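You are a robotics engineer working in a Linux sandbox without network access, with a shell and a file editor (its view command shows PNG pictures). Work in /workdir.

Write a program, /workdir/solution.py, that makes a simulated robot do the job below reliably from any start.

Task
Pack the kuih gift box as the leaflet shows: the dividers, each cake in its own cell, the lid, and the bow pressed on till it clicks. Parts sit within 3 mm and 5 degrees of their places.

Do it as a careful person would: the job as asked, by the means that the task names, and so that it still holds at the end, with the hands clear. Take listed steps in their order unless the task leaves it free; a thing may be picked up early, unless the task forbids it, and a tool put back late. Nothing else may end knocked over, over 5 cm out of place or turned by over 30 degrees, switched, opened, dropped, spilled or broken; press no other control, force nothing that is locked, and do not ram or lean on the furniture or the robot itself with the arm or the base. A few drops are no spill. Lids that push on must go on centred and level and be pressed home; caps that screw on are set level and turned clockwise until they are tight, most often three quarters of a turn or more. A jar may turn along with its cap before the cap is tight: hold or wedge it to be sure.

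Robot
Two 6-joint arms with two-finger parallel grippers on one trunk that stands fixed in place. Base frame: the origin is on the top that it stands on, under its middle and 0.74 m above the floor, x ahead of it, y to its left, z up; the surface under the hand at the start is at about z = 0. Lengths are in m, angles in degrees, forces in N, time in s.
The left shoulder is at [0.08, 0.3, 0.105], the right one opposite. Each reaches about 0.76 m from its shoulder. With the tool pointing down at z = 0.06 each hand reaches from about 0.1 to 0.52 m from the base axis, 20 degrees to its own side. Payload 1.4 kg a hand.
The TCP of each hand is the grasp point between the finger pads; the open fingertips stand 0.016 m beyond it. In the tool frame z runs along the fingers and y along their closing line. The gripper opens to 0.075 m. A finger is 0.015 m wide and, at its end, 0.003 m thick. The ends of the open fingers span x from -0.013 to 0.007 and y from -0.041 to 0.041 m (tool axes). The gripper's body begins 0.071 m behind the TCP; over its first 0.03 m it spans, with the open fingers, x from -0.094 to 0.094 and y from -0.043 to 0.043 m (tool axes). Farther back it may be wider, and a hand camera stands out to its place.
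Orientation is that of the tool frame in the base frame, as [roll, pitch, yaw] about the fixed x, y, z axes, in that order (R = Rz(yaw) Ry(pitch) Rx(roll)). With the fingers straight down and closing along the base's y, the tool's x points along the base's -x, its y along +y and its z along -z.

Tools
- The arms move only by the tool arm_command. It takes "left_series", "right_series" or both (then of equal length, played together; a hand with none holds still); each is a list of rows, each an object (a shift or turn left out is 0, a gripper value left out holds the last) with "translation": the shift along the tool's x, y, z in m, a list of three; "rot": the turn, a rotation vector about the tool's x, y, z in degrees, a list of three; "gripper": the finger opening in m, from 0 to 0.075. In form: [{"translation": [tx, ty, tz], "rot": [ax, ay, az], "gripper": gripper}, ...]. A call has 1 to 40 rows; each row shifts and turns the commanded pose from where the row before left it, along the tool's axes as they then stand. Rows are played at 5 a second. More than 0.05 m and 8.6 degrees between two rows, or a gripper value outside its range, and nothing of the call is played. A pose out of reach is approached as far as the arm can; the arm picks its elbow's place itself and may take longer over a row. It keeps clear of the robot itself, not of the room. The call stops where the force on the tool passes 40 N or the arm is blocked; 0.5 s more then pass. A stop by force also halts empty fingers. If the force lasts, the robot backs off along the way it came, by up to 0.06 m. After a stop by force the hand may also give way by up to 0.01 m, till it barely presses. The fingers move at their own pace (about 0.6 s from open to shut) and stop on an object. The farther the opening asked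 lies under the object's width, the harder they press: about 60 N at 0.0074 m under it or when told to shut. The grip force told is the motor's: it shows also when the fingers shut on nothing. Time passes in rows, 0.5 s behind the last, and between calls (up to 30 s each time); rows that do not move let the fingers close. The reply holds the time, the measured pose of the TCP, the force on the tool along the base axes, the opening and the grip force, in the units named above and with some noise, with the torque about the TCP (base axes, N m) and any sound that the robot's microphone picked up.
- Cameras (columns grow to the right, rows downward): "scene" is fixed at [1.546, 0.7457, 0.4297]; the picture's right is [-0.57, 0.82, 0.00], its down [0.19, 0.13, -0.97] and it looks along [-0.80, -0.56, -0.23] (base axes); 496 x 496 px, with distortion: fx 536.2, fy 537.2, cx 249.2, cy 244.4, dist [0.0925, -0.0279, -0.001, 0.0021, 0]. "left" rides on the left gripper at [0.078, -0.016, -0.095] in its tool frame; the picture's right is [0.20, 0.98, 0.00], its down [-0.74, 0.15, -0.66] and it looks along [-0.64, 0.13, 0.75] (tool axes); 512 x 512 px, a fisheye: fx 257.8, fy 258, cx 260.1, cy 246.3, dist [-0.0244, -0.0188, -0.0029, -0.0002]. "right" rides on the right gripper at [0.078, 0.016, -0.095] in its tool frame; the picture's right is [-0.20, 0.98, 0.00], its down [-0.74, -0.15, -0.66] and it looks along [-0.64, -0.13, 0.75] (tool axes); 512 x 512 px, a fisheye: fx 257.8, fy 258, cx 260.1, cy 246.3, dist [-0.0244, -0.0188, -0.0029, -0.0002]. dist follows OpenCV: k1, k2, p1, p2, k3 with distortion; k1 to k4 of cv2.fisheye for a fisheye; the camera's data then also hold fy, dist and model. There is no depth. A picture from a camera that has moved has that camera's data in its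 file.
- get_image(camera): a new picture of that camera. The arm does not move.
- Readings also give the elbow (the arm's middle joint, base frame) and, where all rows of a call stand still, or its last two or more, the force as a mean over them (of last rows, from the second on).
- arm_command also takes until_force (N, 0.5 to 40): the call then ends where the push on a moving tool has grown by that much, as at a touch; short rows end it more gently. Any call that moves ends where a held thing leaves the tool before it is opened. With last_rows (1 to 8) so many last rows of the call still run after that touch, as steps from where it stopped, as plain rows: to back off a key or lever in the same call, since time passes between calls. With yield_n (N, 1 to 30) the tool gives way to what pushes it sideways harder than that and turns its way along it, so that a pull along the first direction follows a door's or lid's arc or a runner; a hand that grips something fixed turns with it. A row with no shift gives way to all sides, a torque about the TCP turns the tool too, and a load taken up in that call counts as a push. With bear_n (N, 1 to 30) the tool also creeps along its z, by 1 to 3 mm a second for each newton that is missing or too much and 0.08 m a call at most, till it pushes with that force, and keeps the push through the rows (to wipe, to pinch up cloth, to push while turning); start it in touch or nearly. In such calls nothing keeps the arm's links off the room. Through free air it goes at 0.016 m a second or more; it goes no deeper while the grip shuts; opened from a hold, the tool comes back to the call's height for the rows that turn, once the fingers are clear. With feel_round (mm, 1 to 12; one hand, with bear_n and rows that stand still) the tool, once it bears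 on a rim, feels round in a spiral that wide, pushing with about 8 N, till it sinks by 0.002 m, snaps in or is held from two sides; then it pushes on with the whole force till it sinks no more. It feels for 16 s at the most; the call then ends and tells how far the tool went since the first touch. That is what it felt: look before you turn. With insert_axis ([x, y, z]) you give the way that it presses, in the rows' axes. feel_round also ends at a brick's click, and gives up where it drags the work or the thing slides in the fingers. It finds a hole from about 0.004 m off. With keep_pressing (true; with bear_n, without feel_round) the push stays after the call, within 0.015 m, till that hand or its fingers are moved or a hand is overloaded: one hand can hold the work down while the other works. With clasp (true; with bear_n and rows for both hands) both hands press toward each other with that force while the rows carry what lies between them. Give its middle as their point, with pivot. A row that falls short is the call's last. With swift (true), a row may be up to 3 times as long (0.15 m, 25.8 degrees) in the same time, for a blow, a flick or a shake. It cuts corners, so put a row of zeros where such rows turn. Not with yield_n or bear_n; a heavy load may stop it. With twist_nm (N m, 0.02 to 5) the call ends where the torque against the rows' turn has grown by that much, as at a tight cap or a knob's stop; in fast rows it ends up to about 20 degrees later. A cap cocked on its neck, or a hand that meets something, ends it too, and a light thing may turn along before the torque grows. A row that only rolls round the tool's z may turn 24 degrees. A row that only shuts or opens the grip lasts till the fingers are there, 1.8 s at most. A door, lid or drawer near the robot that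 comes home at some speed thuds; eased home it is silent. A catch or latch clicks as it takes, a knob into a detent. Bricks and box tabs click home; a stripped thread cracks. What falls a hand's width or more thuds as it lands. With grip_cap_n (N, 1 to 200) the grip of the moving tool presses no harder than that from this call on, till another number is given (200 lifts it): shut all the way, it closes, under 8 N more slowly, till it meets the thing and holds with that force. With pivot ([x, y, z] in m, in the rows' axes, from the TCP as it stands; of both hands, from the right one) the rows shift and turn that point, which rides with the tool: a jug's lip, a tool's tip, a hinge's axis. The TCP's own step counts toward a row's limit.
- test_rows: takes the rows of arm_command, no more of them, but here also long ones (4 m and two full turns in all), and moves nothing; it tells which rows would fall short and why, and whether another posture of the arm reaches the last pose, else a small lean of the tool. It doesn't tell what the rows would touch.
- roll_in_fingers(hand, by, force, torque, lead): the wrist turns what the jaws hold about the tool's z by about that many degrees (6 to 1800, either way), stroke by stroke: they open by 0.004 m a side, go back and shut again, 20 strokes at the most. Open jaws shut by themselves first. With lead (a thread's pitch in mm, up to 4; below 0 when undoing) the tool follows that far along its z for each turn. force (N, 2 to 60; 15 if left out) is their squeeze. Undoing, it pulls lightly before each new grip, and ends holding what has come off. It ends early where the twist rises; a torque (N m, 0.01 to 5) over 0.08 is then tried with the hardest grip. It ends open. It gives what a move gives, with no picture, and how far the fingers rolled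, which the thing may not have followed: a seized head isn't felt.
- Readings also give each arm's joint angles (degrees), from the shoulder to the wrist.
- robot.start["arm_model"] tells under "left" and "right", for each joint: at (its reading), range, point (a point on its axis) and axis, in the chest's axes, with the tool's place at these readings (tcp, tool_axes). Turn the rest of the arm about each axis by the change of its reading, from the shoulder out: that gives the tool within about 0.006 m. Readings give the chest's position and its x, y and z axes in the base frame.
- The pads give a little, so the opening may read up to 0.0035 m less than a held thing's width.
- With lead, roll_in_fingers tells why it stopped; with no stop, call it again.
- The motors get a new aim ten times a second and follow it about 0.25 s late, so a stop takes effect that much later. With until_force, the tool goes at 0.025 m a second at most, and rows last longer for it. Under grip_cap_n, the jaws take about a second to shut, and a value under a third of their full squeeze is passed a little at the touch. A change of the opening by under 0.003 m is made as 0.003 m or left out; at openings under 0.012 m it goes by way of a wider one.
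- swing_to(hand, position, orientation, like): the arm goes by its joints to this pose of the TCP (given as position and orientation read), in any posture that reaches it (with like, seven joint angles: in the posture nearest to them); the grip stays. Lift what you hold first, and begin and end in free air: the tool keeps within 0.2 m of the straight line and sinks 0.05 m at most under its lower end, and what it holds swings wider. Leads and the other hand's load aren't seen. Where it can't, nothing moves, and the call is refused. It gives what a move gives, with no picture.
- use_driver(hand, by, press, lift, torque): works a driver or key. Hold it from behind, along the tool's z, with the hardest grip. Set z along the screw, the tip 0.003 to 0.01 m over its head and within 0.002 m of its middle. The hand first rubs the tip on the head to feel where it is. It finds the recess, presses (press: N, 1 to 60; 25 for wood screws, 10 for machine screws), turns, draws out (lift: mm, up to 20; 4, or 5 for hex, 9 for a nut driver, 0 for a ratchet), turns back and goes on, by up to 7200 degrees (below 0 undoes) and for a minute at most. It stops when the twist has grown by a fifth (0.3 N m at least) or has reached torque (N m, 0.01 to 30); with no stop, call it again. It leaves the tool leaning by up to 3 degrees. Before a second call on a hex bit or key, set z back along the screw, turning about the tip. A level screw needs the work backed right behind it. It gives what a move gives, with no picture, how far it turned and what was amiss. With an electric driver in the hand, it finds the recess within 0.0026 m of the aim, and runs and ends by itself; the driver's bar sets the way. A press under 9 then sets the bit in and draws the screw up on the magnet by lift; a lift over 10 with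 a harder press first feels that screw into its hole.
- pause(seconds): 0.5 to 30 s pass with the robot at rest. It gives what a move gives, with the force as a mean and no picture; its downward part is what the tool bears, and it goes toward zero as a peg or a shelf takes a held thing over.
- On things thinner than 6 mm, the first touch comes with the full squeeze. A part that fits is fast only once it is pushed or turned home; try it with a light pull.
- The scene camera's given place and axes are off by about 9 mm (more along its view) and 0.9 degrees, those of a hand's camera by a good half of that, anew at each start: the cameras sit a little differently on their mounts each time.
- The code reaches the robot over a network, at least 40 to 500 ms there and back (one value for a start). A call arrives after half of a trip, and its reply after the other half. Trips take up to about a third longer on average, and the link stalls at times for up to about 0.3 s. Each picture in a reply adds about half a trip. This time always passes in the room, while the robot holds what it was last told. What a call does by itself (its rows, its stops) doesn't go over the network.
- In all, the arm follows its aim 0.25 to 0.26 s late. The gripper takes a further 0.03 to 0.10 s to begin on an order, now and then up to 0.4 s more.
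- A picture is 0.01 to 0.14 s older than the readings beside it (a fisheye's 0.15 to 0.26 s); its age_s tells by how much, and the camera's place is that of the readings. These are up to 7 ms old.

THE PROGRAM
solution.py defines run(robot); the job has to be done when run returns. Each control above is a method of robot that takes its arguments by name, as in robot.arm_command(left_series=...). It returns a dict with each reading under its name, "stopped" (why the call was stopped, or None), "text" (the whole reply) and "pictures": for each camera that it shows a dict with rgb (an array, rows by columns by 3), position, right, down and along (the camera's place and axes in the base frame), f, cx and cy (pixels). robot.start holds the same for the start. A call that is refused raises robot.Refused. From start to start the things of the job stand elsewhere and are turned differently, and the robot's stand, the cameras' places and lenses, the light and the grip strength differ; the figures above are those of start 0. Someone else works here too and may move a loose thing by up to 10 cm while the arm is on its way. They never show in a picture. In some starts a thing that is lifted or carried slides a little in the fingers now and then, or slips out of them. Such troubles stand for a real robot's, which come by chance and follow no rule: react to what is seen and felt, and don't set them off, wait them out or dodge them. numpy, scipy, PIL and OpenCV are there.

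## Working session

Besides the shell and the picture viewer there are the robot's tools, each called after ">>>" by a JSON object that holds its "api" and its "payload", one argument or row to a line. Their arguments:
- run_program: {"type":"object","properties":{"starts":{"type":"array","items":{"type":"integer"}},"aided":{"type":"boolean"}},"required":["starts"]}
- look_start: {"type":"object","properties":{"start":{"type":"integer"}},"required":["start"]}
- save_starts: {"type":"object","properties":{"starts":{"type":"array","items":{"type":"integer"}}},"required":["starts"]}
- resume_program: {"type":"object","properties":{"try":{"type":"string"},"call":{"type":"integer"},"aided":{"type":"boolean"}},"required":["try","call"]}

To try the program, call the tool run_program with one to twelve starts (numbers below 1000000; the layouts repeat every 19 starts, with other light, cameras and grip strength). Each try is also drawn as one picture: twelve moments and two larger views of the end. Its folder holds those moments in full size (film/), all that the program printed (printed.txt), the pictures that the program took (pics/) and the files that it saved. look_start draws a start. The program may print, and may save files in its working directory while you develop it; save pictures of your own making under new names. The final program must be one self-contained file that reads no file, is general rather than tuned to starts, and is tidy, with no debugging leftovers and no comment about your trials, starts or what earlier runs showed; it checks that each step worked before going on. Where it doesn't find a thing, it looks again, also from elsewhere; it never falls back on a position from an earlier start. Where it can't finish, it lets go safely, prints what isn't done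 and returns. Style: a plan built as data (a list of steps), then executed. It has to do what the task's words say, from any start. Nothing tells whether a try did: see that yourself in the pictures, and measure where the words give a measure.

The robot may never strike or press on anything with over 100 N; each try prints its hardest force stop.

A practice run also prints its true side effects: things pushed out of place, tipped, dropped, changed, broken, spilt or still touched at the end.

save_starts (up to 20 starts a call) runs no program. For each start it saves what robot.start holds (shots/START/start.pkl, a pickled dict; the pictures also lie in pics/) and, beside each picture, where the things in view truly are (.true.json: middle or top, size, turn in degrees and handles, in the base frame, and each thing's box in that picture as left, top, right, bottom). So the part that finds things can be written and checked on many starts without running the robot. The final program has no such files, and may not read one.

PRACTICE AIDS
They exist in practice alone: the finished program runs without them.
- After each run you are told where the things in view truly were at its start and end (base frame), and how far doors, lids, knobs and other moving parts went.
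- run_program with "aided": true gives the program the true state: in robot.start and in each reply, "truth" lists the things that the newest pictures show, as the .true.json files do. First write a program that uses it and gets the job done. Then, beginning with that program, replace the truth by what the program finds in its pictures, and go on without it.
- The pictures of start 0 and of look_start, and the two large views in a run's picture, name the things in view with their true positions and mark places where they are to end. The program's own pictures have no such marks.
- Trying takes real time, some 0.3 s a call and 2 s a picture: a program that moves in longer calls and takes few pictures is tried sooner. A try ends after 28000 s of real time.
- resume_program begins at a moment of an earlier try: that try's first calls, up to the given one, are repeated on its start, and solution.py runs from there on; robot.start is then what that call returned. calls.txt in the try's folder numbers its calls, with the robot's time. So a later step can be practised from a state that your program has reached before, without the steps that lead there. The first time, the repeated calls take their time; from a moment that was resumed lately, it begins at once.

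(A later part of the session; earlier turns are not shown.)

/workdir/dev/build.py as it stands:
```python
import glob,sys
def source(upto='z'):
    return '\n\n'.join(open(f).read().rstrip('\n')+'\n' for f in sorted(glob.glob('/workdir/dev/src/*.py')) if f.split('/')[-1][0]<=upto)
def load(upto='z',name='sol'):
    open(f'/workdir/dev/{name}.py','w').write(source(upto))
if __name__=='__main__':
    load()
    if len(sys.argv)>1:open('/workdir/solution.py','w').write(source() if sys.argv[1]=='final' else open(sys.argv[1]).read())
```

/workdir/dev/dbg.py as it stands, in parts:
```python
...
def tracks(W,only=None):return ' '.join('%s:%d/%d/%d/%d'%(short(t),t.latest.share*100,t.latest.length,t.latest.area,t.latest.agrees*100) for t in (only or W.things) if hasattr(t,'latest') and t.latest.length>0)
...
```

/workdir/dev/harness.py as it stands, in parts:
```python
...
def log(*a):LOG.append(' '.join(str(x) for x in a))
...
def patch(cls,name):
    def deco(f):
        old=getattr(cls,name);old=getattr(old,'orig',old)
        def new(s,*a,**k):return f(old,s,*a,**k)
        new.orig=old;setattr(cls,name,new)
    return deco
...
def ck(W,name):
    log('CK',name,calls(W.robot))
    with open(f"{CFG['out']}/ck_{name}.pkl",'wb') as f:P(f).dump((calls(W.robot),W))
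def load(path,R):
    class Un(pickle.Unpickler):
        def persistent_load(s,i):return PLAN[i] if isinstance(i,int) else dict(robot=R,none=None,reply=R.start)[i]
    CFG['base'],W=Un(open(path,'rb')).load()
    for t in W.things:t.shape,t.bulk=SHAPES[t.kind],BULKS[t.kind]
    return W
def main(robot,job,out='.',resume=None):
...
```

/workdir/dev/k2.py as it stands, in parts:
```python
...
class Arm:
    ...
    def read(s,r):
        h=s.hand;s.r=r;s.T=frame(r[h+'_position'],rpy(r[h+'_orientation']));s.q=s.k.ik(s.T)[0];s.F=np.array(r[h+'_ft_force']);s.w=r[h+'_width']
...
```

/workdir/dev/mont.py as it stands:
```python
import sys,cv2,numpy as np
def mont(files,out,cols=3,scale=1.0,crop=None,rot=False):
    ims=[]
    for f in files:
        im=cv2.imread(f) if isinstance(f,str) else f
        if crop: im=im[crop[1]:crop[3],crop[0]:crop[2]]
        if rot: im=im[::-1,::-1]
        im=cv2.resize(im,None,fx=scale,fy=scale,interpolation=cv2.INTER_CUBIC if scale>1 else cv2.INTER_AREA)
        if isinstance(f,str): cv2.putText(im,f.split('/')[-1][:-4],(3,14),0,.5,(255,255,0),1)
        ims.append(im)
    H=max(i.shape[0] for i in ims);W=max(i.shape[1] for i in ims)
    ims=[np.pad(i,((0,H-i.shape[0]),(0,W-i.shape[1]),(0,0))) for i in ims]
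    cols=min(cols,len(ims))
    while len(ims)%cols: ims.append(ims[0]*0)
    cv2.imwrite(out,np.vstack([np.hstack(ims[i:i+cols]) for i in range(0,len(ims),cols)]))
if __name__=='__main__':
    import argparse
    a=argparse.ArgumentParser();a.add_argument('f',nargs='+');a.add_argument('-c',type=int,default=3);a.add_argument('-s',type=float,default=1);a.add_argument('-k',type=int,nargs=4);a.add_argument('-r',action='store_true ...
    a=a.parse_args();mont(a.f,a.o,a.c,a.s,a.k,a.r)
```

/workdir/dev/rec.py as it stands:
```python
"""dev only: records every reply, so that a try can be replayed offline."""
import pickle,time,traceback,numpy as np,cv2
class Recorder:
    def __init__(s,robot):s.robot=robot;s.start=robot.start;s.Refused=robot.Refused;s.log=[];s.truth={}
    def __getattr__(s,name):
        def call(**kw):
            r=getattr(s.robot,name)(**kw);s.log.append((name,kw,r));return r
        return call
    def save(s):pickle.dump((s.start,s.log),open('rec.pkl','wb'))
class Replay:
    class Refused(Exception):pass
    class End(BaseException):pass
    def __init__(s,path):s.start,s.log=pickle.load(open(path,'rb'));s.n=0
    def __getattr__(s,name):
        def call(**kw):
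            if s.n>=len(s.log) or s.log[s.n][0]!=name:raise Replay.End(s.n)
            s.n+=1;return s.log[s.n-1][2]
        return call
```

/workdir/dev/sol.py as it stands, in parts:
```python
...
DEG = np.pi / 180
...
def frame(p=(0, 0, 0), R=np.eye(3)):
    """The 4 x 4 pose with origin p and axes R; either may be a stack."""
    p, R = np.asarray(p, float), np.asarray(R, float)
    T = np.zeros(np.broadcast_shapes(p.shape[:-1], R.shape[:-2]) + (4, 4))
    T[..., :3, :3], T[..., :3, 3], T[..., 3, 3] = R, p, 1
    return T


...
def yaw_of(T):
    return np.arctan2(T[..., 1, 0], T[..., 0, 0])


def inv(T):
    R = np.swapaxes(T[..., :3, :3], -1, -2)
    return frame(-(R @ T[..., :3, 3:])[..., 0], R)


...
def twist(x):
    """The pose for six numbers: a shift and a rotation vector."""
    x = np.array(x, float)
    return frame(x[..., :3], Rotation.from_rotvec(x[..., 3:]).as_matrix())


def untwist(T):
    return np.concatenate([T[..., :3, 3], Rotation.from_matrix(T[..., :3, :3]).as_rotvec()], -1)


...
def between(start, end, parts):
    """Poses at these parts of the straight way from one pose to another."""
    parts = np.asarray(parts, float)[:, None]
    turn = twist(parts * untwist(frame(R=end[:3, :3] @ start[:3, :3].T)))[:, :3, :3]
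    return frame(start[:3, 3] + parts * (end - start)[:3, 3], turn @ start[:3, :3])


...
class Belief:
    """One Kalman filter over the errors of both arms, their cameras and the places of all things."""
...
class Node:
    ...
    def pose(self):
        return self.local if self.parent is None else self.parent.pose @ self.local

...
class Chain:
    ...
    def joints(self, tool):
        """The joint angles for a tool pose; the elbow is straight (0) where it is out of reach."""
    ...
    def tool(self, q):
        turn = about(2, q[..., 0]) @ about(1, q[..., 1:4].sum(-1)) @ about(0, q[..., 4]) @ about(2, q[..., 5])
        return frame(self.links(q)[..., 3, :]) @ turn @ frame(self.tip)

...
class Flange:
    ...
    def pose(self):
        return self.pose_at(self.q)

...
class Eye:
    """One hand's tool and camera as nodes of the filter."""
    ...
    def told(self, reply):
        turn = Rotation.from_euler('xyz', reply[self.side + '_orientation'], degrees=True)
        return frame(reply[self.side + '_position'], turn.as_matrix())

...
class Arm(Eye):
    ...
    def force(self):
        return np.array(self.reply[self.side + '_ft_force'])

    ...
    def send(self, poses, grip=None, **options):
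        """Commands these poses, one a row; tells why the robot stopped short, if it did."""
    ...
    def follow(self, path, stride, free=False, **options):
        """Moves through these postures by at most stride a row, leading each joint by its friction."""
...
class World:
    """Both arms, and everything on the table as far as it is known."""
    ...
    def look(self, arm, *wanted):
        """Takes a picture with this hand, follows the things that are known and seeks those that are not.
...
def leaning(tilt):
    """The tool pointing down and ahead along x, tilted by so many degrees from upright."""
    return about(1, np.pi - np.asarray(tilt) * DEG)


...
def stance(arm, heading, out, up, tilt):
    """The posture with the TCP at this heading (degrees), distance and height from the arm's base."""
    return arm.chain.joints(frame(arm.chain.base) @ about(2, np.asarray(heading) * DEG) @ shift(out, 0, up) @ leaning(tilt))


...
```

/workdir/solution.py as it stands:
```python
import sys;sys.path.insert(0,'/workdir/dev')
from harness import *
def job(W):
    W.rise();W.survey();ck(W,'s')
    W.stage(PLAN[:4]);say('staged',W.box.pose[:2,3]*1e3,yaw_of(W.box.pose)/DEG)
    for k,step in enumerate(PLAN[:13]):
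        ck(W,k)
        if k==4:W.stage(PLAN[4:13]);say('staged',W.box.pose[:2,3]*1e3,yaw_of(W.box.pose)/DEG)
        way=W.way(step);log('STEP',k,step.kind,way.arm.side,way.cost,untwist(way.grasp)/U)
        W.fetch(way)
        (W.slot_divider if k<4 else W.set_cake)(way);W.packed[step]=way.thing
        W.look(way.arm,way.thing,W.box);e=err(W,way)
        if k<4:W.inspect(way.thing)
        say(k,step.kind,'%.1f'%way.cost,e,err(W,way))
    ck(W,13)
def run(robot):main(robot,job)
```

View /workdir/dev/v.png

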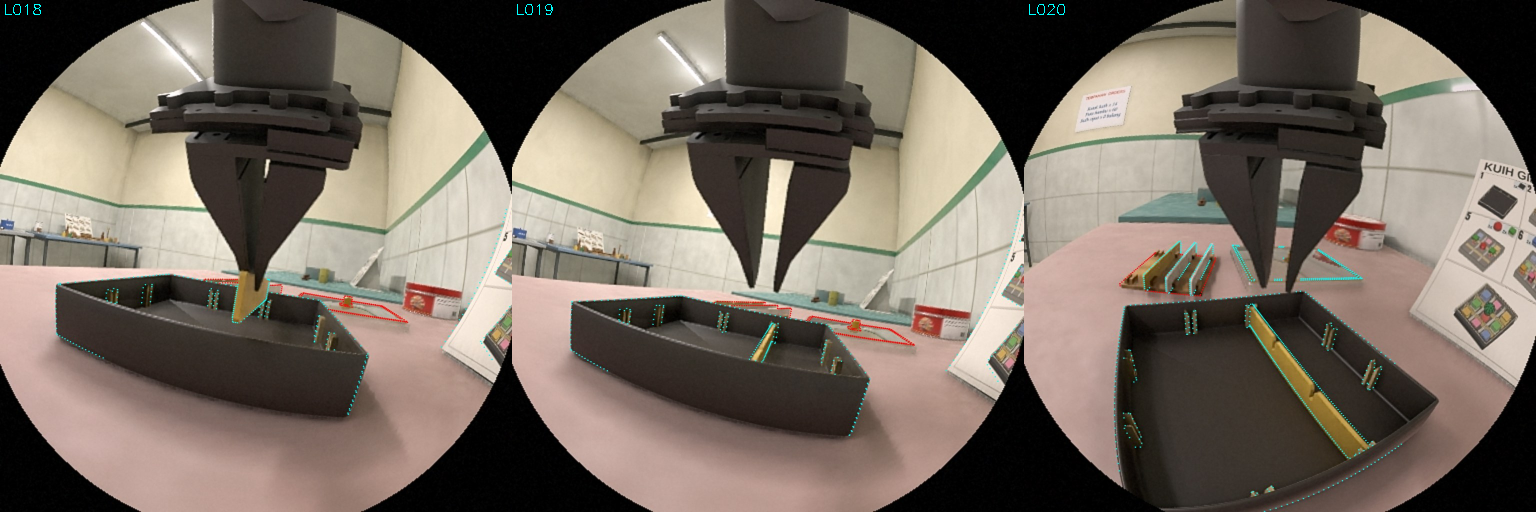

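```bash
cd /workdir/dev; cat > jl.py <<'E'
from harness import *
np.set_printoptions(precision=2,suppress=True,linewidth=200,formatter=dict(float=lambda x:'%5.2f'%x))
st,lg=pickle.load(open(sys.argv[1]+'/rec.pkl','rb'));lo,hi=int(sys.argv[2]),int(sys.argv[3])
B=Belief();arms={s:Eye(B,s,st) for s in('left','right')}
aim={s:arms[s].told(st) for s in arms};last=st
for i,(n,k,r) in enumerate(lg,1):
    if n!='arm_command':continue
    for s,a in arms.items():
        rows=k.get(s+'_series')
        if not rows:continue
        c0=a.chain.joints(aim[s])
        for row in rows:aim[s]=aim[s]@twist(np.r_[row.get('translation',[0,0,0]),np.array(row.get('rot',[0,0,0]))*DEG])
        q0=a.chain.joints(a.told(last));q=a.chain.joints(a.told(r));c=a.chain.joints(aim[s])
        if lo<=i<=hi:print(i,s[0],'dc',np.clip((c-c0)/DEG,-9,9),'dq',np.clip((q-q0)/DEG,-9,9),'lag',(c-q)/DEG,'%.1f'%r['time'])
    last=r
E
python3 jl.py ../runs/012_start0 23 66
```

```text
23 r dc [ 9.00  9.00 -9.00 -9.00 -8.19 -9.00] dq [ 9.00  9.00 -9.00 -9.00 -8.09 -9.00] lag [ 0.17  0.32 -0.19  0.06 -0.13 -0.22] 43.1
25 r dc [ 0.58  2.75  4.70 -7.01  0.84  1.03] dq [ 0.66  2.84  4.11 -6.76  0.71  0.77] lag [ 0.10  0.23  0.40 -0.19 -0.01  0.04] 46.2
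27 r dc [-0.21  0.66  2.27 -2.97 -0.05  0.20] dq [-0.12  0.71  2.37 -2.85 -0.05 -0.04] lag [ 0.01  0.18  0.30 -0.32 -0.00  0.27] 48.8
28 r dc [-0.11 -0.51  0.00 -0.02 -0.08  0.01] dq [-0.09 -0.08  0.52 -0.65 -0.03  0.31] lag [-0.02 -0.26 -0.22  0.32 -0.05 -0.03] 50.0
29 r dc [-0.05 -0.25 -0.41  0.57  0.03 -0.42] dq [-0.05 -0.18  0.07  0.14 -0.07 -0.42] lag [-0.02 -0.32 -0.70  0.75  0.05 -0.03] 51.2
30 r dc [-0.00  0.35 -0.16  0.13  0.25  0.39] dq [-0.06  0.10 -0.36  0.57  0.01  0.28] lag [ 0.03 -0.07 -0.50  0.31  0.30  0.08] 52.4
31 r dc [ 0.16  0.03 -0.06 -0.44  0.02 -0.38] dq [ 0.12  0.04 -0.64  0.09  0.35 -0.01] lag [ 0.07 -0.08  0.08 -0.22 -0.04 -0.29] 53.5
32 r dc [ 0.00  0.00  0.00  0.00  0.00  0.00] dq [ 0.07 -0.17 -0.01 -0.16 -0.29 -0.17] lag [-0.01  0.09  0.09 -0.06  0.25 -0.11] 55.8
33 r dc [-7.73 -5.26  8.57  9.00 -9.00 -9.00] dq [-7.71 -5.53  8.24  9.00 -9.00 -9.00] lag [-0.03  0.35  0.43  0.24 -1.05 -1.90] 59.6
34 r dc [ 0.00  0.00  0.00  0.00  0.00  0.00] dq [-0.15  0.17 -0.12  0.36 -0.67 -1.32] lag [ 0.12  0.18  0.55 -0.12 -0.38 -0.59] 60.8
35 r dc [-1.61 -2.00 -9.00  9.00 -0.10 -1.22] dq [-1.42 -1.45 -9.00  9.00 -0.45 -1.70] lag [-0.07 -0.37 -0.58  0.51 -0.03 -0.11] 63.2
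37 r dc [-9.00 -9.00  9.00  6.49  9.00  9.00] dq [-9.00 -9.00  9.00  6.67  9.00  9.00] lag [-0.13 -0.28  0.25  0.32  0.14  0.14] 68.8
38 l dc [-9.00  9.00 -9.00 -9.00 -6.46 -5.70] dq [-9.00  9.00 -9.00 -9.00 -6.82 -6.05] lag [-0.16  0.46 -0.35 -0.15 -0.25  0.03] 73.2
40 l dc [ 0.55  7.84 -7.94  0.44  1.01  0.80] dq [ 0.22  7.67 -7.78  0.58  0.38  0.47] lag [ 0.17  0.62 -0.52 -0.29  0.38  0.36] 75.5
42 l dc [ 0.27  1.20  1.00 -2.36  0.10  0.06] dq [ 0.27  1.56 -0.22 -1.96  0.10  0.12] lag [ 0.16  0.26  0.70 -0.69  0.38  0.30] 77.4
43 l dc [-0.21 -0.78  0.26 -0.18  0.06 -0.09] dq [-0.12 -0.02  0.13 -0.22  0.13  0.13] lag [ 0.07 -0.50  0.83 -0.65  0.31  0.08] 78.6
44 l dc [-0.19 -0.07  0.22 -0.12  0.03 -0.30] dq [-0.05 -0.16  0.41 -0.27  0.17 -0.35] lag [-0.07 -0.42  0.64 -0.50  0.17  0.12] 79.8
45 l dc [ 0.00  0.00  0.00  0.00  0.00  0.00] dq [ 0.03 -0.31  0.66 -0.47  0.16  0.16] lag [-0.10 -0.11 -0.03 -0.02  0.01 -0.03] 81.0
46 l dc [-0.24 -9.00  9.00  0.82 -0.44 -0.15] dq [-0.15 -9.00  9.00  0.63 -0.13 -0.00] lag [-0.19 -0.64 -0.05  0.16 -0.30 -0.18] 83.3
48 l dc [-9.00 -9.00  9.00  9.00 -9.00 -9.00] dq [-9.00 -9.00  9.00  9.00 -9.00 -9.00] lag [-0.35 -0.23 -0.38  0.28 -0.69 -0.43] 88.5
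49 l dc [-0.13  1.35  7.83 -8.94 -0.17 -0.18] dq [-0.11  0.55  7.19 -8.18 -0.10 -0.23] lag [-0.36  0.56  0.26 -0.49 -0.76 -0.39] 89.9
51 l dc [ 0.00  2.46 -4.44  6.86  2.98 -4.26] dq [-0.59  2.25 -3.35  5.72  2.03 -4.34] lag [ 0.23  0.77 -0.83  0.66  0.19 -0.31] 92.1
53 l dc [ 0.12 -0.04  0.82 -1.08 -0.02  0.04] dq [ 0.19  0.32 -0.29  0.09  0.06 -0.01] lag [ 0.16  0.41  0.28 -0.51  0.11 -0.25] 93.8
54 l dc [ 0.19  0.00  0.33 -0.16  0.04 -0.01] dq [ 0.31 -0.05  0.69 -0.41  0.12 -0.21] lag [ 0.04  0.46 -0.08 -0.26  0.03 -0.05] 95.0
55 l dc [-0.20  0.02 -0.39  0.47  0.01  0.39] dq [-0.09  0.05 -0.00  0.01  0.08  0.45] lag [-0.07  0.44 -0.47  0.21 -0.05 -0.11] 96.2
56 l dc [-0.18  0.01 -0.13  0.07 -0.20 -0.42] dq [-0.12 -0.06 -0.19  0.13 -0.05 -0.07] lag [-0.13  0.50 -0.41  0.15 -0.19 -0.46] 97.4
57 l dc [-0.05  0.02 -0.08  0.03 -0.03 -0.06] dq [-0.06  0.20 -0.44  0.28 -0.02 -0.07] lag [-0.13  0.32 -0.05 -0.11 -0.19 -0.45] 98.5
59 l dc [-0.07 -0.08  0.42 -0.64  0.10 -0.06] dq [-0.03 -0.05  0.18 -0.33 -0.00 -0.51] lag [-0.16  0.29  0.19 -0.42 -0.09  0.00] 100.2
60 l dc [-0.00  0.02  0.03 -0.01  0.11  0.45] dq [ 0.04 -0.01  0.10 -0.08  0.11  0.43] lag [-0.20  0.32  0.13 -0.35 -0.10  0.02] 101.4
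61 l dc [ 1.47  1.20 -1.97 -0.26  0.54  1.34] dq [ 1.12  1.11 -1.55 -0.31  0.16  1.18] lag [ 0.14  0.41 -0.29 -0.30  0.28  0.18] 103.3
62 l dc [-1.74 -0.16  9.00 -9.00 -4.70  0.44] dq [-1.52 -0.41  9.00 -9.00 -4.15  0.81] lag [-0.07  0.66 -0.01 -0.04 -0.27 -0.19] 106.8
63 l dc [ 0.00  0.00  0.00  0.00  0.00  0.00] dq [ 0.02 -0.01  0.00 -0.00  0.01  0.02] lag [-0.09  0.67 -0.01 -0.03 -0.28 -0.21] 108.0
64 l dc [-1.75 -4.85 -5.84  9.00 -1.03 -2.10] dq [-1.68 -3.84 -5.42  9.00 -1.00 -2.21] lag [-0.16 -0.33 -0.44  0.20 -0.31 -0.10] 110.4
66 l dc [ 9.00  9.00 -9.00  9.00  9.00  9.00] dq [ 9.00  9.00 -9.00  9.00  9.00  9.00] lag [ 0.13  0.77 -1.12  0.66  0.32  0.20] 113.6
```

```bash
cd /workdir/dev; cat > x2.py <<'E'
import sys;sys.path.insert(0,'/workdir/dev')
from harness import *
def job(W):
    a=W.arms[0];R=W.robot;g=np.random.default_rng(0)
    for place in((.42,.14,25),(.33,.12,5)):
        q0=stance(a,-5,*place);a.follow([q0],.02,grip=0);R.pause(seconds=1)
        for k in range(16):
            q=q0+g.normal(size=6)*DEG*(.4 if k%4 else 1.5)
            a.send(a.chain.tool(q)[None])
            for i in range(3):R.pause(seconds=.6)
    log('PRESS')
    T=lambda z,t:frame(a.chain.base+[.33,-.03,z])@leaning(t)
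    a.send(between(a.aim,T(.03,0),np.linspace(0,1,12)[1:]))
    for z in np.arange(.024,-.04,-.003):
        if a.send(T(z,0)[None].repeat(3,0)) or a.force[2]>33 or a.force[2]<-33:break
    a.send(between(a.aim,T(.04,0),np.linspace(0,1,8)[1:]))
    for tilt,n in((0,25),(30,15),(30,30)):
        a.send(between(a.aim,T(.04,tilt),np.linspace(0,1,8)[1:]))
        a.send(between(a.aim,T(.022,tilt),np.linspace(0,1,4)[1:]));log('BEAR',tilt,n)
        for i in range(2):a.send(a.aim[None].repeat(12,0),bear_n=n,insert_axis=(-a.aim[2,:3]).tolist());log(a.reply['left_orientation'],a.reply['left_mean force'] if 'left_mean force' in a.reply else '')
        a.send(a.aim[None].repeat(3,0));a.send(a.aim[None].repeat(3,0))
        a.send(between(a.aim,T(.05,tilt),np.linspace(0,1,8)[1:]));a.send(a.aim[None].repeat(3,0))
        a.aim=a.told(a.reply)
def run(robot):main(robot,job)
E
python3 build.py x2.py
```

```text
(no output)
```

>>> {"api": "run_program", "payload": {
  "starts": [0]
}}

```text
start 0: the program ran to its end; ended at 216 s after 180 calls; force stops 1, the hardest at 43 N; side effects: none; picture: runs/013_start0/film.png
truly, at the start (base frame, m): gift box middle [0.498, -0.01, 0.019], turned 57.0 degrees; yellow divider middle [0.761, 0.117, 0.017], turned 171.0 degrees; yellow divider middle [0.756, 0.085, 0.017], turned 171.0 degrees; white divider middle [0.751, 0.054, 0.017], turned 171.0 degrees; white divider middle [0.747, 0.022, 0.017], turned 171.0 degrees; yellow tapioca cake middle [0.202, 0.043, 0.018], turned 179.0 degrees; pink layer cake middle [0.263, 0.113, 0.018], turned -174.0 degrees; blue rice cake middle [0.136, 0.038, 0.018], turned -178.0 degrees; green rice cake middle [0.268, 0.048, 0.018], turned -171.0 degrees; red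 bean cake middle [0.131, 0.104, 0.017], turned -175.0 degrees; green rice cake middle [0.272, -0.018, 0.018], turned -179.0 degrees; blue rice cake middle [0.141, -0.028, 0.018], turned -172.0 degrees; pink layer cake middle [0.197, 0.109, 0.018], turned -176.0 degrees; yellow tapioca cake middle [0.207, -0.023, 0.018], turned -180.0 degrees; clear lid middle [0.78, -0.131, 0.016], turned -177.0 degrees; ribbon bow middle [0.137, -0.168, 0.018], turned -165.0 degrees
truly, at the end (base frame, m): gift box middle [0.498, -0.01, 0.019], turned 57.0 degrees; yellow divider middle [0.761, 0.117, 0.017], turned 171.0 degrees; yellow divider middle [0.756, 0.085, 0.017], turned 171.0 degrees; white divider middle [0.751, 0.054, 0.017], turned 171.0 degrees; white divider middle [0.747, 0.022, 0.017], turned 171.0 degrees; yellow tapioca cake middle [0.202, 0.043, 0.018], turned 179.0 degrees; pink layer cake middle [0.263, 0.113, 0.018], turned -174.0 degrees; blue rice cake middle [0.136, 0.038, 0.018], turned -178.0 degrees; green rice cake middle [0.268, 0.048, 0.018], turned -171.0 degrees; red bean cake middle [0.131, 0.104, 0.017], turned -175.0 degrees; green rice cake middle [0.272, -0.018, 0.018], turned -179.0 degrees; blue rice cake middle [0.141, -0.028, 0.018], turned -172.0 degrees; pink layer cake middle [0.197, 0.109, 0.018], turned -176.0 degrees; yellow tapioca cake middle [0.207, -0.023, 0.018], turned -180.0 degrees; clear lid middle [0.78, -0.131, 0.016], turned -177.0 degrees; ribbon bow middle [0.137, -0.168, 0.018], turned -165.0 degrees
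real 138s cpu 1s looks 0 calls 180
```

```bash
cd /workdir/dev; sed -n '/PRESS/,$p' ../runs/013_start0/log.txt | cut -c1-260; cat > jl2.py <<'E'
from harness import *
np.set_printoptions(precision=2,suppress=True,linewidth=200,formatter=dict(float=lambda x:'%5.2f'%x))
st,lg=pickle.load(open(sys.argv[1]+'/rec.pkl','rb'));lo,hi=int(sys.argv[2]),int(sys.argv[3])
B=Belief();a=Eye(B,'left',st);aim=a.told(st);last=st
for i,(n,k,r) in enumerate(lg,1):
    c0=a.chain.joints(aim)
    for row in k.get('left_series',[]):aim=aim@twist(np.r_[row['translation'],np.array(row['rot'])*DEG])
    q0=a.chain.joints(a.told(last));q=a.chain.joints(a.told(r));c=a.chain.joints(aim)
    if lo<=i<=hi and (n!='pause' or lg[i][0]!='pause'):print(i,'dc %s'%np.clip((c-c0)/DEG,-9,9) if n!='pause' else ' '*40,'lag',(c-q)/DEG,(aim-a.told(r))[:3,3]*1e3)
    last=r
E
python3 jl2.py ../runs/013_start0 1 42
```

```text
PRESS
  133 t146 l 11 p [389.9 270.3  31.2] lag [ 0.7 -0.7 -1.9] F [ 2.6 -2.2  1.2] w0.0 g46.0  
  134 t148 l 3 p [390.7 269.9  26.4] lag [-0.1 -0.3 -3.1] F [-0.2  0.1  0.6] w0.0 g45.3  
  135 t149 l 3 p [391.1 269.8  23.5] lag [-0.4  0.2 -3.2] F [-0.2  0.2  0.5] w0.0 g46.8  
  136 t150 l 3 p [391.  269.9  20.4] lag [-0.3 -0.2 -3.1] F [-0.1 -0.3  0. ] w0.0 g45.3  
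  137 t151 l 3 p [390.5 270.3  16.8] lag [ 0.2 -0.7 -2.5] F [-0.3 -0.2  1. ] w0.0 g45.9  
  138 t152 l 3 p [390.6 270.3  15.2] lag [ 0.1 -0.7 -3.9] F [-0.5  0.   3.8] w0.0 g45.3  
  139 t154 l 3 p [390.6 270.3  15.2] lag [ 0.1 -0.5 -6.9] F [ 0.7 -0.9  3.9] w0.0 g45.8  
  140 t155 l 3 p [390.6 270.3  15.1] lag [ 0.1 -0.6 -9.8] F [ 1.5 -0.2  4.9] w0.0 g46.1  
  141 t156 l 3 p [390.6 270.3  15. ] lag [  0.1  -0.6 -12.7] F [ 2.  -0.6  8. ] w0.0 g46.2  
  142 t157 l 3 p [390.6 270.3  14.9] lag [  0.1  -0.6 -15.6] F [ 1.6 -0.5  9.2] w0.0 g46.1  
  143 t158 l 3 p [390.5 270.3  14.8] lag [  0.2  -0.4 -18.5] F [ 3.5  0.2 10.8] w0.0 g46.0  
  144 t159 l 3 p [390.5 270.4  14.7] lag [  0.2  -0.3 -21.4] F [ 3.5  0.6 12.3] w0.0 g46.0  
  145 t161 l 3 p [390.6 270.4  14.4] lag [  0.1  -0.5 -24.1] F [ 0.9  0.2 13.6] w0.0 g45.9  
  146 t162 l 3 p [390.6 270.4  14.3] lag [  0.1  -0.5 -27. ] F [ 1.5  0.9 15. ] w0.0 g46.5  
  147 t163 l 3 p [390.6 270.4  14.3] lag [  0.1  -0.5 -30. ] F [ 1.3 -0.5 16.1] w0.0 g45.7  
  148 t164 l 3 p [390.6 270.4  14.2] lag [  0.1  -0.6 -32.9] F [ 0.   0.  17.5] w0.0 g45.7  
  149 t165 l 3 p [390.6 270.4  14.1] lag [  0.1  -0.6 -35.8] F [ 1.2 -0.8 19.7] w0.0 g45.7  
  150 t166 l 3 p [390.6 270.4  14. ] lag [  0.1  -0.5 -38.7] F [ 1.6 -0.8 22. ] w0.0 g45.8  
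  151 t168 l 3 p [390.5 270.2  13.9] lag [  0.2  -0.5 -41.6] F [ 0.8  0.3 22.9] w0.0 g46.1  
  152 t169 l 3 p [390.5 270.3  13.8] lag [  0.2  -0.7 -44.5] F [-0.5 -0.2 23.9] w0.0 g46.0  
  153 t170 l 3 p [390.5 270.4  13.8] lag [  0.2  -0.8 -47.5] F [-1.1  0.5 26.3] w0.0 g46.0  
  154 t171 l 3 p [390.3 270.4  13.5] lag [  0.4  -0.8 -50.2] F [ 0.4  0.1 28.2] w0.0 g46.1  
  155 t172 l 3 p [389.2 270.4  12.8] lag [  1.5  -0.8 -52.5] F [ 0.  -0.9 28.2] w0.0 g45.9  
  156 t174 l 7 p [389.7 270.4  36.2] lag [ 0.9 -0.7  3.1] F [-0.6 -0.1 -1.5] w0.0 g45.6  
  157 t176 l 7 p [390.1 270.4  36.1] lag [ 0.5 -0.7  3.2] F [0.4 0.8 0.1] w0.0 g45.8  
  158 t177 l 3 p [391.1 270.4  24.3] lag [-0.4 -0.2 -3. ] F [-0.8  0.8  0.4] w0.0 g46.1  
BEAR 0 25
  159 t180 l 12 p [389.9 270.3  14.1] lag [ 0.8 -0.4  7.2] F [ 0.4 -0.3 21.7] w0.0 g46.5  
[179.9, 0.9, 179.8] [2.27, -0.18, 16.91]
  160 t183 l 12 p [389.8 270.4  13.9] lag [ 0.9 -0.4  7.4] F [-0.3  1.3 25.6] w0.0 g45.8  
[179.9, 1.2, 179.8] [0.12, -0.07, 25.25]
  161 t184 l 3 p [389.8 270.4  13.9] lag [ 0.9 -0.4  7.4] F [-0.6 -0.1 26. ] w0.0 g46.2  
  162 t186 l 3 p [389.8 270.4  13.9] lag [ 0.9 -0.4  7.4] F [-1.3 -0.1 25.9] w0.0 g46.2  
  163 t188 l 7 p [389.8 270.4  14.9] lag [ 0.9 -0.4 34.4] F [-5.   0.3  8.5] w0.0 g45.8  
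  164 t189 l 3 p [389.8 270.4  14.8] lag [ 0.9 -0.4 34.5] F [-4.8  0.5  8.7] w0.0 g46.1  
  165 t191 l 7 p [391.2 271.   19.3] lag [-1.2 -0.4 20.5] F [ 5.9 -1.   0.3] w0.0 g46.3  
  166 t192 l 3 p [392.4 270.3  10.5] lag [-2.4  0.3 11.3] F [-1.2 -0.3  8.3] w0.0 g46.1  
BEAR 30 15
  167 t195 l 12 p [392.2 270.4  10.1] lag [-2.2  0.2 11.7] F [-5.7  0.6 17. ] w0.0 g45.9  
[-179.7, 29.5, -179.7] [-5.04, 0.35, 16.48]
  168 t198 l 12 p [392.2 270.4  10. ] lag [-2.2  0.2 11.8] F [-6.6  0.3 18.7] w0.0 g46.1  
[-179.7, 29.6, -179.7] [-6.18, 0.34, 17.75]
  169 t199 l 3 p [392.2 270.4  10. ] lag [-2.2  0.1 11.8] F [-6.4  1.6 17.9] w0.0 g46.3  
  170 t200 l 3 p [392.2 270.4  10. ] lag [-2.2  0.1 11.8] F [-5.3  0.3 17.9] w0.0 g45.6  
  171 t202 l 7 p [390.6 270.4  15.5] lag [-0.6  0.  34.3] F [ 0.   0.3 -1.6] w0.0 g46.0  
  172 t203 l 3 p [390.6 270.4  15.5] lag [-0.6  0.  34.3] F [ 0.4  0.2 -1. ] w0.0 g46.2  
  173 t205 l 7 p [388.8 270.7  38.6] lag [ 1.  -0.1  1.1] F [ 0.2  0.2 -1.8] w0.0 g45.6  
  174 t207 l 3 p [389.5 270.4  25.7] lag [ 0.3 -0.1 -3.9] F [0.6 0.4 0.2] w0.0 g46.6  
BEAR 30 30
  175 t210 l 12 p [389.2 270.8   6.7] lag [ 0.8 -0.2 15.1] F [-15.2   0.8  29.8] w0.0 g46.5  
[-179.8, 30.7, -179.7] [-8.24, 0.67, 20.47]
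  176 t211 l 12 p [385.7 271.   10.4] lag [ 4.3 -1.  11.4] F [ 0.1 -0.5  3.8] w0.0 g0.1 stopped in row 4 (left hand): the force on the tool passed its limit at 43 N (the readings are from after the stop); the commanded pose is now the measured one stops so far
[-179.8, 30.2, -179.6] [-15.63, 0.86, 32.47]
  177 t212 l 3 p [385.9 270.9  10.4] lag [-0.2  0.3  0. ] F [-2.7  0.8  4. ] w0.0 g0.8  stops so far: 1, the hardest at 43 N
  178 t213 l 3 p [385.9 270.9  10.4] lag [-0.2  0.3  0. ] F [-3.4 -0.1  5.5] w0.0 g0.6  stops so far: 1, the hardest at 43 N
  179 t215 l 7 p [392.8 270.1  44.6] lag [-3.1 -0.2  5.1] F [-3.2 -0.2 -2.7] w0.0 g0.0  stops so far: 1, the hardest at 43 N
  180 t216 l 3 p [392.8 270.2  44.7] lag [-3.1 -0.1  5. ] F [-0.9 -0.6 -0.8] w0.0 g0.0  stops so far: 1, the hardest at 43 N
1 dc [-4.67 -6.64  3.52 -9.00 -0.54  0.64] lag [-0.33 -0.45 -0.07 -0.60 -0.20 -0.01] [ 2.30 -2.07  4.15]
2                                          lag [-0.33 -0.33 -0.21 -0.38 -0.24 -0.09] [ 2.00 -1.97  3.85]
3 dc [ 0.33  0.15  0.83  0.36 -0.58  0.37] lag [ 0.15 -0.13 -0.02 -0.03 -0.14  0.24] [ 0.27  1.68  1.01]
6                                          lag [-0.08 -0.15 -0.01 -0.02 -0.29  0.12] [ 0.07  0.38  1.11]
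7 dc [ 0.33  0.58 -1.24 -0.66  0.55 -0.53] lag [ 0.20  0.32 -0.24 -0.30  0.30 -0.09] [ 2.33  0.38 -0.66]
10                                          lag [ 0.20  0.30 -0.18 -0.33  0.30 -0.09] [ 2.23  0.38 -0.76]
11 dc [-1.45 -0.47 -0.22  0.21  0.03 -0.14] lag [-0.18 -0.10  0.01 -0.19  0.10 -0.08] [ 0.49 -1.77  0.88]
14                                          lag [-0.15 -0.20  0.12 -0.30  0.12 -0.06] [ 0.49 -1.57  1.08]
15 dc [ 1.09  0.50  0.45  0.84 -0.05  0.27] lag [ 0.08  0.34 -0.19  0.37 -0.04 -0.03] [-0.54  0.73 -1.69]
18                                          lag [ 0.11  0.34 -0.20  0.37  0.07 -0.00] [-0.54  0.63 -1.69]
19 dc [ 1.19 -0.28 -1.06 -1.93 -0.42  0.19] lag [ 0.09 -0.06 -0.19 -0.40 -0.06  0.18] [ 2.34  0.81  2.01]
22                                          lag [ 0.10 -0.09 -0.10 -0.46 -0.06  0.19] [ 2.24  0.91  1.81]
23 dc [-1.76 -0.22  1.05  1.60  0.77 -0.19] lag [-0.16 -0.23  0.41 -0.11  0.18 -0.09] [-1.38 -1.63 -0.50]
26                                          lag [-0.19 -0.23  0.40 -0.11  0.17 -0.12] [-1.38 -1.83 -0.50]
27 dc [ 0.14  0.03  0.38  0.38 -0.59  0.46] lag [-0.10 -0.26  0.59 -0.08 -0.27  0.02] [-2.06  0.24 -1.36]
30                                          lag [-0.12 -0.26  0.60 -0.08 -0.37  0.01] [-2.06  0.44 -1.36]
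31 dc [ 0.80  0.36 -0.21 -0.72  1.09  0.18] lag [ 0.20  0.19 -0.14 -0.06  0.23  0.02] [ 0.95  0.72 -0.52]
34                                          lag [ 0.14  0.19 -0.20  0.00  0.35  0.06] [ 0.85  0.02 -0.22]
35 dc [ 2.16  1.66  0.43 -1.69 -0.59  0.20] lag [-0.02  0.19  0.10 -0.59 -0.18  0.14] [ 2.17  0.38 -1.29]
38                                          lag [-0.02  0.17  0.15 -0.63 -0.14  0.24] [ 2.07  0.38 -1.39]
39 dc [-3.22 -1.81 -0.36  2.09 -0.47 -1.25] lag [-0.16 -0.79  0.19 -0.09 -0.25 -0.22] [-0.83 -0.54  4.57]
42                                          lag [-0.07 -0.66  0.15 -0.08 -0.12 -0.13] [-0.63 -0.24  3.87]
```

```bash
cd /workdir/dev; python3 - <<'E'
from harness import *
np.set_printoptions(precision=2,suppress=True,linewidth=200,formatter=dict(float=lambda x:'%5.2f'%x))
st,lg=pickle.load(open('../runs/013_start0/rec.pkl','rb'))
B=Belief();a=Eye(B,'left',st);aim=a.told(st)
for i,(n,k,r) in enumerate(lg,1):
    for row in k.get('left_series',[]):aim=aim@twist(np.r_[row['translation'],np.array(row['rot'])*DEG])
    q=a.chain.joints(a.told(r));c=a.chain.joints(aim)
    poses=a.chain.tool(q+1e-6*np.eye(7,6,-1))
    J=np.c_[(poses[1:,:3,3]-poses[0,:3,3]),untwist(poses[1:]@inv(poses[0]))[:,3:]]/1e-6
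    if i in(137,140,143,146,149,152,154,155,160,166,168,175):print(i,r['left_orientation'],'lag',(c-q)/DEG,'tau',J@np.r_[r['left_ft_force'],r['left_torque']],r['left_torque'])
E
```

```text
137 [179.8, 0.2, 179.8] lag [ 0.01  0.40  0.04 -0.26  0.21 -0.19] tau [-0.05 -0.29 -0.11  0.10  0.02 -0.03] [0.02, -0.01, 0.02]
140 [179.8, 0.2, 179.8] lag [ 0.03  0.96  0.98 -1.75  0.21 -0.17] tau [-0.03 -1.69 -1.47 -0.18 -0.02  0.00] [0.04, -0.03, -0.01]
143 [179.8, 0.4, 179.8] lag [ 0.07  1.89  1.74 -3.25  0.23 -0.13] tau [ 0.17 -3.61 -3.18 -0.32 -0.09  0.01] [0.04, 0.06, 0.0]
146 [179.8, 0.9, 179.8] lag [ 0.07  3.10  2.11 -4.32  0.27 -0.13] tau [ 0.30 -4.73 -3.35  0.33 -0.21  0.08] [0.09, 0.06, -0.04]
149 [179.8, 0.9, 179.8] lag [ 0.05  3.95  3.00 -6.07  0.27 -0.15] tau [-0.22 -6.21 -4.25  0.52  0.11 -0.04] [0.06, 0.03, 0.01]
152 [179.9, 1.1, 179.8] lag [ 0.00  5.06  3.53 -7.50  0.18 -0.20] tau [-0.08 -7.35 -4.51  1.10  0.05 -0.01] [0.06, 0.04, 0.0]
154 [179.9, 1.1, 179.8] lag [-0.01  5.72  3.96 -8.59  0.18 -0.21] tau [ 0.02 -8.76 -5.65  1.05  0.03  0.03] [0.03, 0.04, -0.02]
155 [179.9, 0.9, 179.8] lag [-0.01  6.04  4.02 -9.17  0.17 -0.21] tau [-0.26 -8.69 -5.50  1.17  0.18 -0.08] [0.05, 0.05, 0.04]
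160 [179.9, 1.2, 179.8] lag [ 0.06  0.74 -2.67  3.12  0.19 -0.14] tau [ 0.42 -7.85 -4.87  1.15 -0.21  0.06] [0.08, 0.05, 0.0]
166 [-179.7, 28.9, -179.7] lag [-0.14 -4.64 -6.69 11.44 -0.22 -0.09] tau [-0.10 -2.62 -2.17 -0.50  0.06 -0.08] [-0.06, -0.12, 0.04]
168 [-179.7, 29.6, -179.7] lag [-0.11 -4.18 -7.56 12.56 -0.15 -0.10] tau [-0.09 -5.22 -3.19  0.04 -0.01 -0.00] [-0.01, 0.02, 0.01]
175 [-179.8, 30.7, -179.7] lag [-0.18 -6.51 -14.26 21.10 -0.23  0.04] tau [-0.18 -7.73 -3.38  1.00  0.03 -0.01] [-0.06, 0.04, 0.01]
```

```bash
cd /workdir/dev
cat > rp.py <<'E'
from harness import *
import harness,importlib.util
run=sys.argv[1]
@patch(World,'look')
def _(f,W,arm,*wanted):
    r=harness_look(W,arm,*wanted)
    T=W.box.pose;fl=arm.flange
    print(W.looks,arm.side[0],'box',T[:3,3]*1e3,'%.1f'%(yaw_of(T)/DEG),dbg.tracks(W,[W.box]),'sur %.0f'%getattr(W.box,'sur',0),'tray',W.tray.pose[:2,3]*1e3,'cam',arm.camera.local[:3,3]*1e3,'j',fl.errors[:6]/DEG,'base',(fl.base.pose[:3,3]-arm.chain.base)*1e3)
    return r
harness_look=World.look.orig
@patch(Eye,'accept')
def _(f,e,node,m,*a,**k):
    f(e,node,m,*a,**k);node.sur=m.surprise
src=open(f'../runs/{run}/solution.py').read();ns={};exec(src,ns)
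import os;os.makedirs('/tmp/rp',exist_ok=True)
main(Replay(f'../runs/{run}/rec.pkl'),ns['job'],out='/tmp/rp')
E
python3 rp.py 012_start0 2>&1 | cut -c1-200 | head -24;  R=../runs/012_start0; python3 mont.py $R/L010.jpg $R/L011.jpg $R/L012.jpg $R/L020.jpg -c 2 -s 0.75
```

```text
1 l box [511.5  15.3   0. ] 151.7  sur 19 tray [0. 0.] cam [  88.3  -17.2 -103.7] j [ 0.2  0.2 -0.3 -2.5 -3.2 -1.2] base [ 3.1  0.9 -1.7]
2 l box [516.4   9.9   0. ] 151.5 box:82/556/3343/137 sur 4 tray [217.   42.6] cam [  88.5  -17.1 -104.2] j [ 0.4  0.2 -0.3 -2.5 -2.7 -2. ] base [ 3.6  1.  -1.3]
3 l box [513.5   2.1   0.1] 149.9 box:82/533/2835/137 sur 10 tray [214.6  42.7] cam [  88.5  -16.7 -104.1] j [ 0.9  0.2 -0.1 -2.7 -1.3 -0.2] base [ 5.2  2.1 -1.8]
4 l box [512.8  -0.1   0. ] 149.5 box:85/571/3333/138 sur 4 tray [214.1  42.6] cam [  88.5  -16.8 -104.1] j [ 1.1  0.1 -0.2 -2.8 -0.8  0.3] base [ 5.5  2.7 -1.8]
5 l box [512.5  -0.1   0. ] 149.6 box:73/232/1459/140 sur 1 tray [214.   42.5] cam [  88.6  -16.7 -104.3] j [ 1.2  0.2 -0.2 -2.8 -0.7  0.3] base [ 5.8  2.9 -2. ]
6 r box [510.1  -3.2   0.1] 148.9 box:54/250/1324/123 sur 1 tray [212.2  42.7] cam [ 78.3  18.4 -96.4] j [-0.1  0.2 -0.1 -2.6  0.4  0.1] base [ 5.4  0.9 -3. ]
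7 r box [509.4  -5.4  -0.2] 148.4 box:70/474/3992/133 sur 2 tray [211.2  43.7] cam [ 78.4  18.1 -96.5] j [-0.2  0.1 -0.  -2.3  0.8  0. ] base [ 8.1  0.1 -2.9]
8 r box [508.9  -6.5  -0.3] 148.1 box:72/441/3350/136 sur 3 tray [210.5  43.8] cam [ 78.5  18.1 -96.5] j [-0.   0.   0.  -1.8  0.7  0.3] base [ 9.  -0.1 -1.8]
9 r box [508.7  -7.2  -0.3] 148.0 box:52/514/3630/137 sur 2 tray [210.6  43.8] cam [ 78.5  18.1 -96.6] j [ 0.1  0.  -0.  -1.8  0.8  0.5] base [ 8.9  0.3 -1.8]
10 r box [508.8  -7.2  -0.4] 147.8 box:57/1220/13512/138 sur 3 tray [210.2  43.9] cam [ 78.2  18.1 -96.7] j [ 0.1 -0.  -0.1 -1.7  0.8  0.5] base [ 9.1  0.5 -1.8]
11 r box [508.8  -7.3  -0.4] 147.7 box:50/1110/16553/134 sur 4 tray [210.   43.9] cam [ 78.2  18.1 -96.8] j [ 0.1 -0.  -0.1 -1.7  0.8  0.5] base [ 9.1  0.5 -1.7]
12 r box [507.9 -10.9  -0.1] -169.4 box:54/1235/13286/127 sur 3 tray [209.5  43.6] cam [ 78.3  18.2 -96.7] j [ 0.1 -0.  -0.2 -1.6  0.7  0.5] base [ 8.6  0.6 -1.6]
staged [507.9 -10.9] -169.40971195207305
13 l box [507.8 -10.7  -0.2] -169.4  sur 3 tray [209.4  43.6] cam [  88.6  -16.8 -104.2] j [ 0.2  0.2 -0.1 -2.8 -0.2  0.7] base [ 7.4  1.5 -1.9]
14 l box [507.8 -10.6  -0.2] -169.4  sur 3 tray [209.4  43.6] cam [  88.6  -16.8 -104.2] j [ 0.1  0.2 -0.1 -2.8 -0.3  0.7] base [ 7.3  1.4 -1.9]
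15 l box [507.8 -10.6  -0.2] -169.4  sur 3 tray [209.4  43.6] cam [  88.6  -16.8 -104.2] j [ 0.2  0.2 -0.1 -2.8 -0.3  0.7] base [ 7.4  1.4 -1.9]
16 l box [504.6 -12.8  -0.1] -168.3 box:78/1050/28442/136 sur 26 tray [209.3  43.6] cam [  88.4  -17.  -104.3] j [ 0.2  0.2 -0.2 -2.8 -0.1  0.7] base [ 7.6  1.5 -1.9]
17 l box [504.9 -12.2  -0.1] -168.2 box:86/860/24446/137 sur 11 tray [209.4  43.6] cam [  88.4  -17.1 -104.4] j [ 0.2  0.2 -0.2 -2.9 -0.1  0.8] base [ 7.7  1.5 -1.9]
18 l box [504.6 -12.5  -0.1] -168.3 box:78/1025/25307/138 sur 11 tray [209.4  43.6] cam [  88.3  -17.1 -104.4] j [ 0.2  0.2 -0.1 -2.9 -0.1  0.8] base [ 7.6  1.5 -1.9]
19 l box [504.5 -12.6  -0. ] -168.2 box:84/845/23517/138 sur 4 tray [209.3  43.6] cam [  88.3  -17.2 -104.4] j [ 0.3  0.2 -0.1 -2.9 -0.   0.8] base [ 7.7  1.5 -2. ]
20 l box [505.3 -13.2  -0.1] -168.4 box:73/1185/11879/136 sur 2 tray [209.3  43.5] cam [  88.3  -17.1 -104.4] j [ 0.3  0.2 -0.3 -2.8 -0.   0.8] base [ 7.8  1.4 -2.2]
0 yellow divider 2.5 [ 0.  -0.6  0.6  0.7  0.3  0.3] [0.  0.  2.3 0.6 0.6 0.2]
Traceback (most recent call last):
  File "/workdir/dev/harness.py", line 62, in main
```

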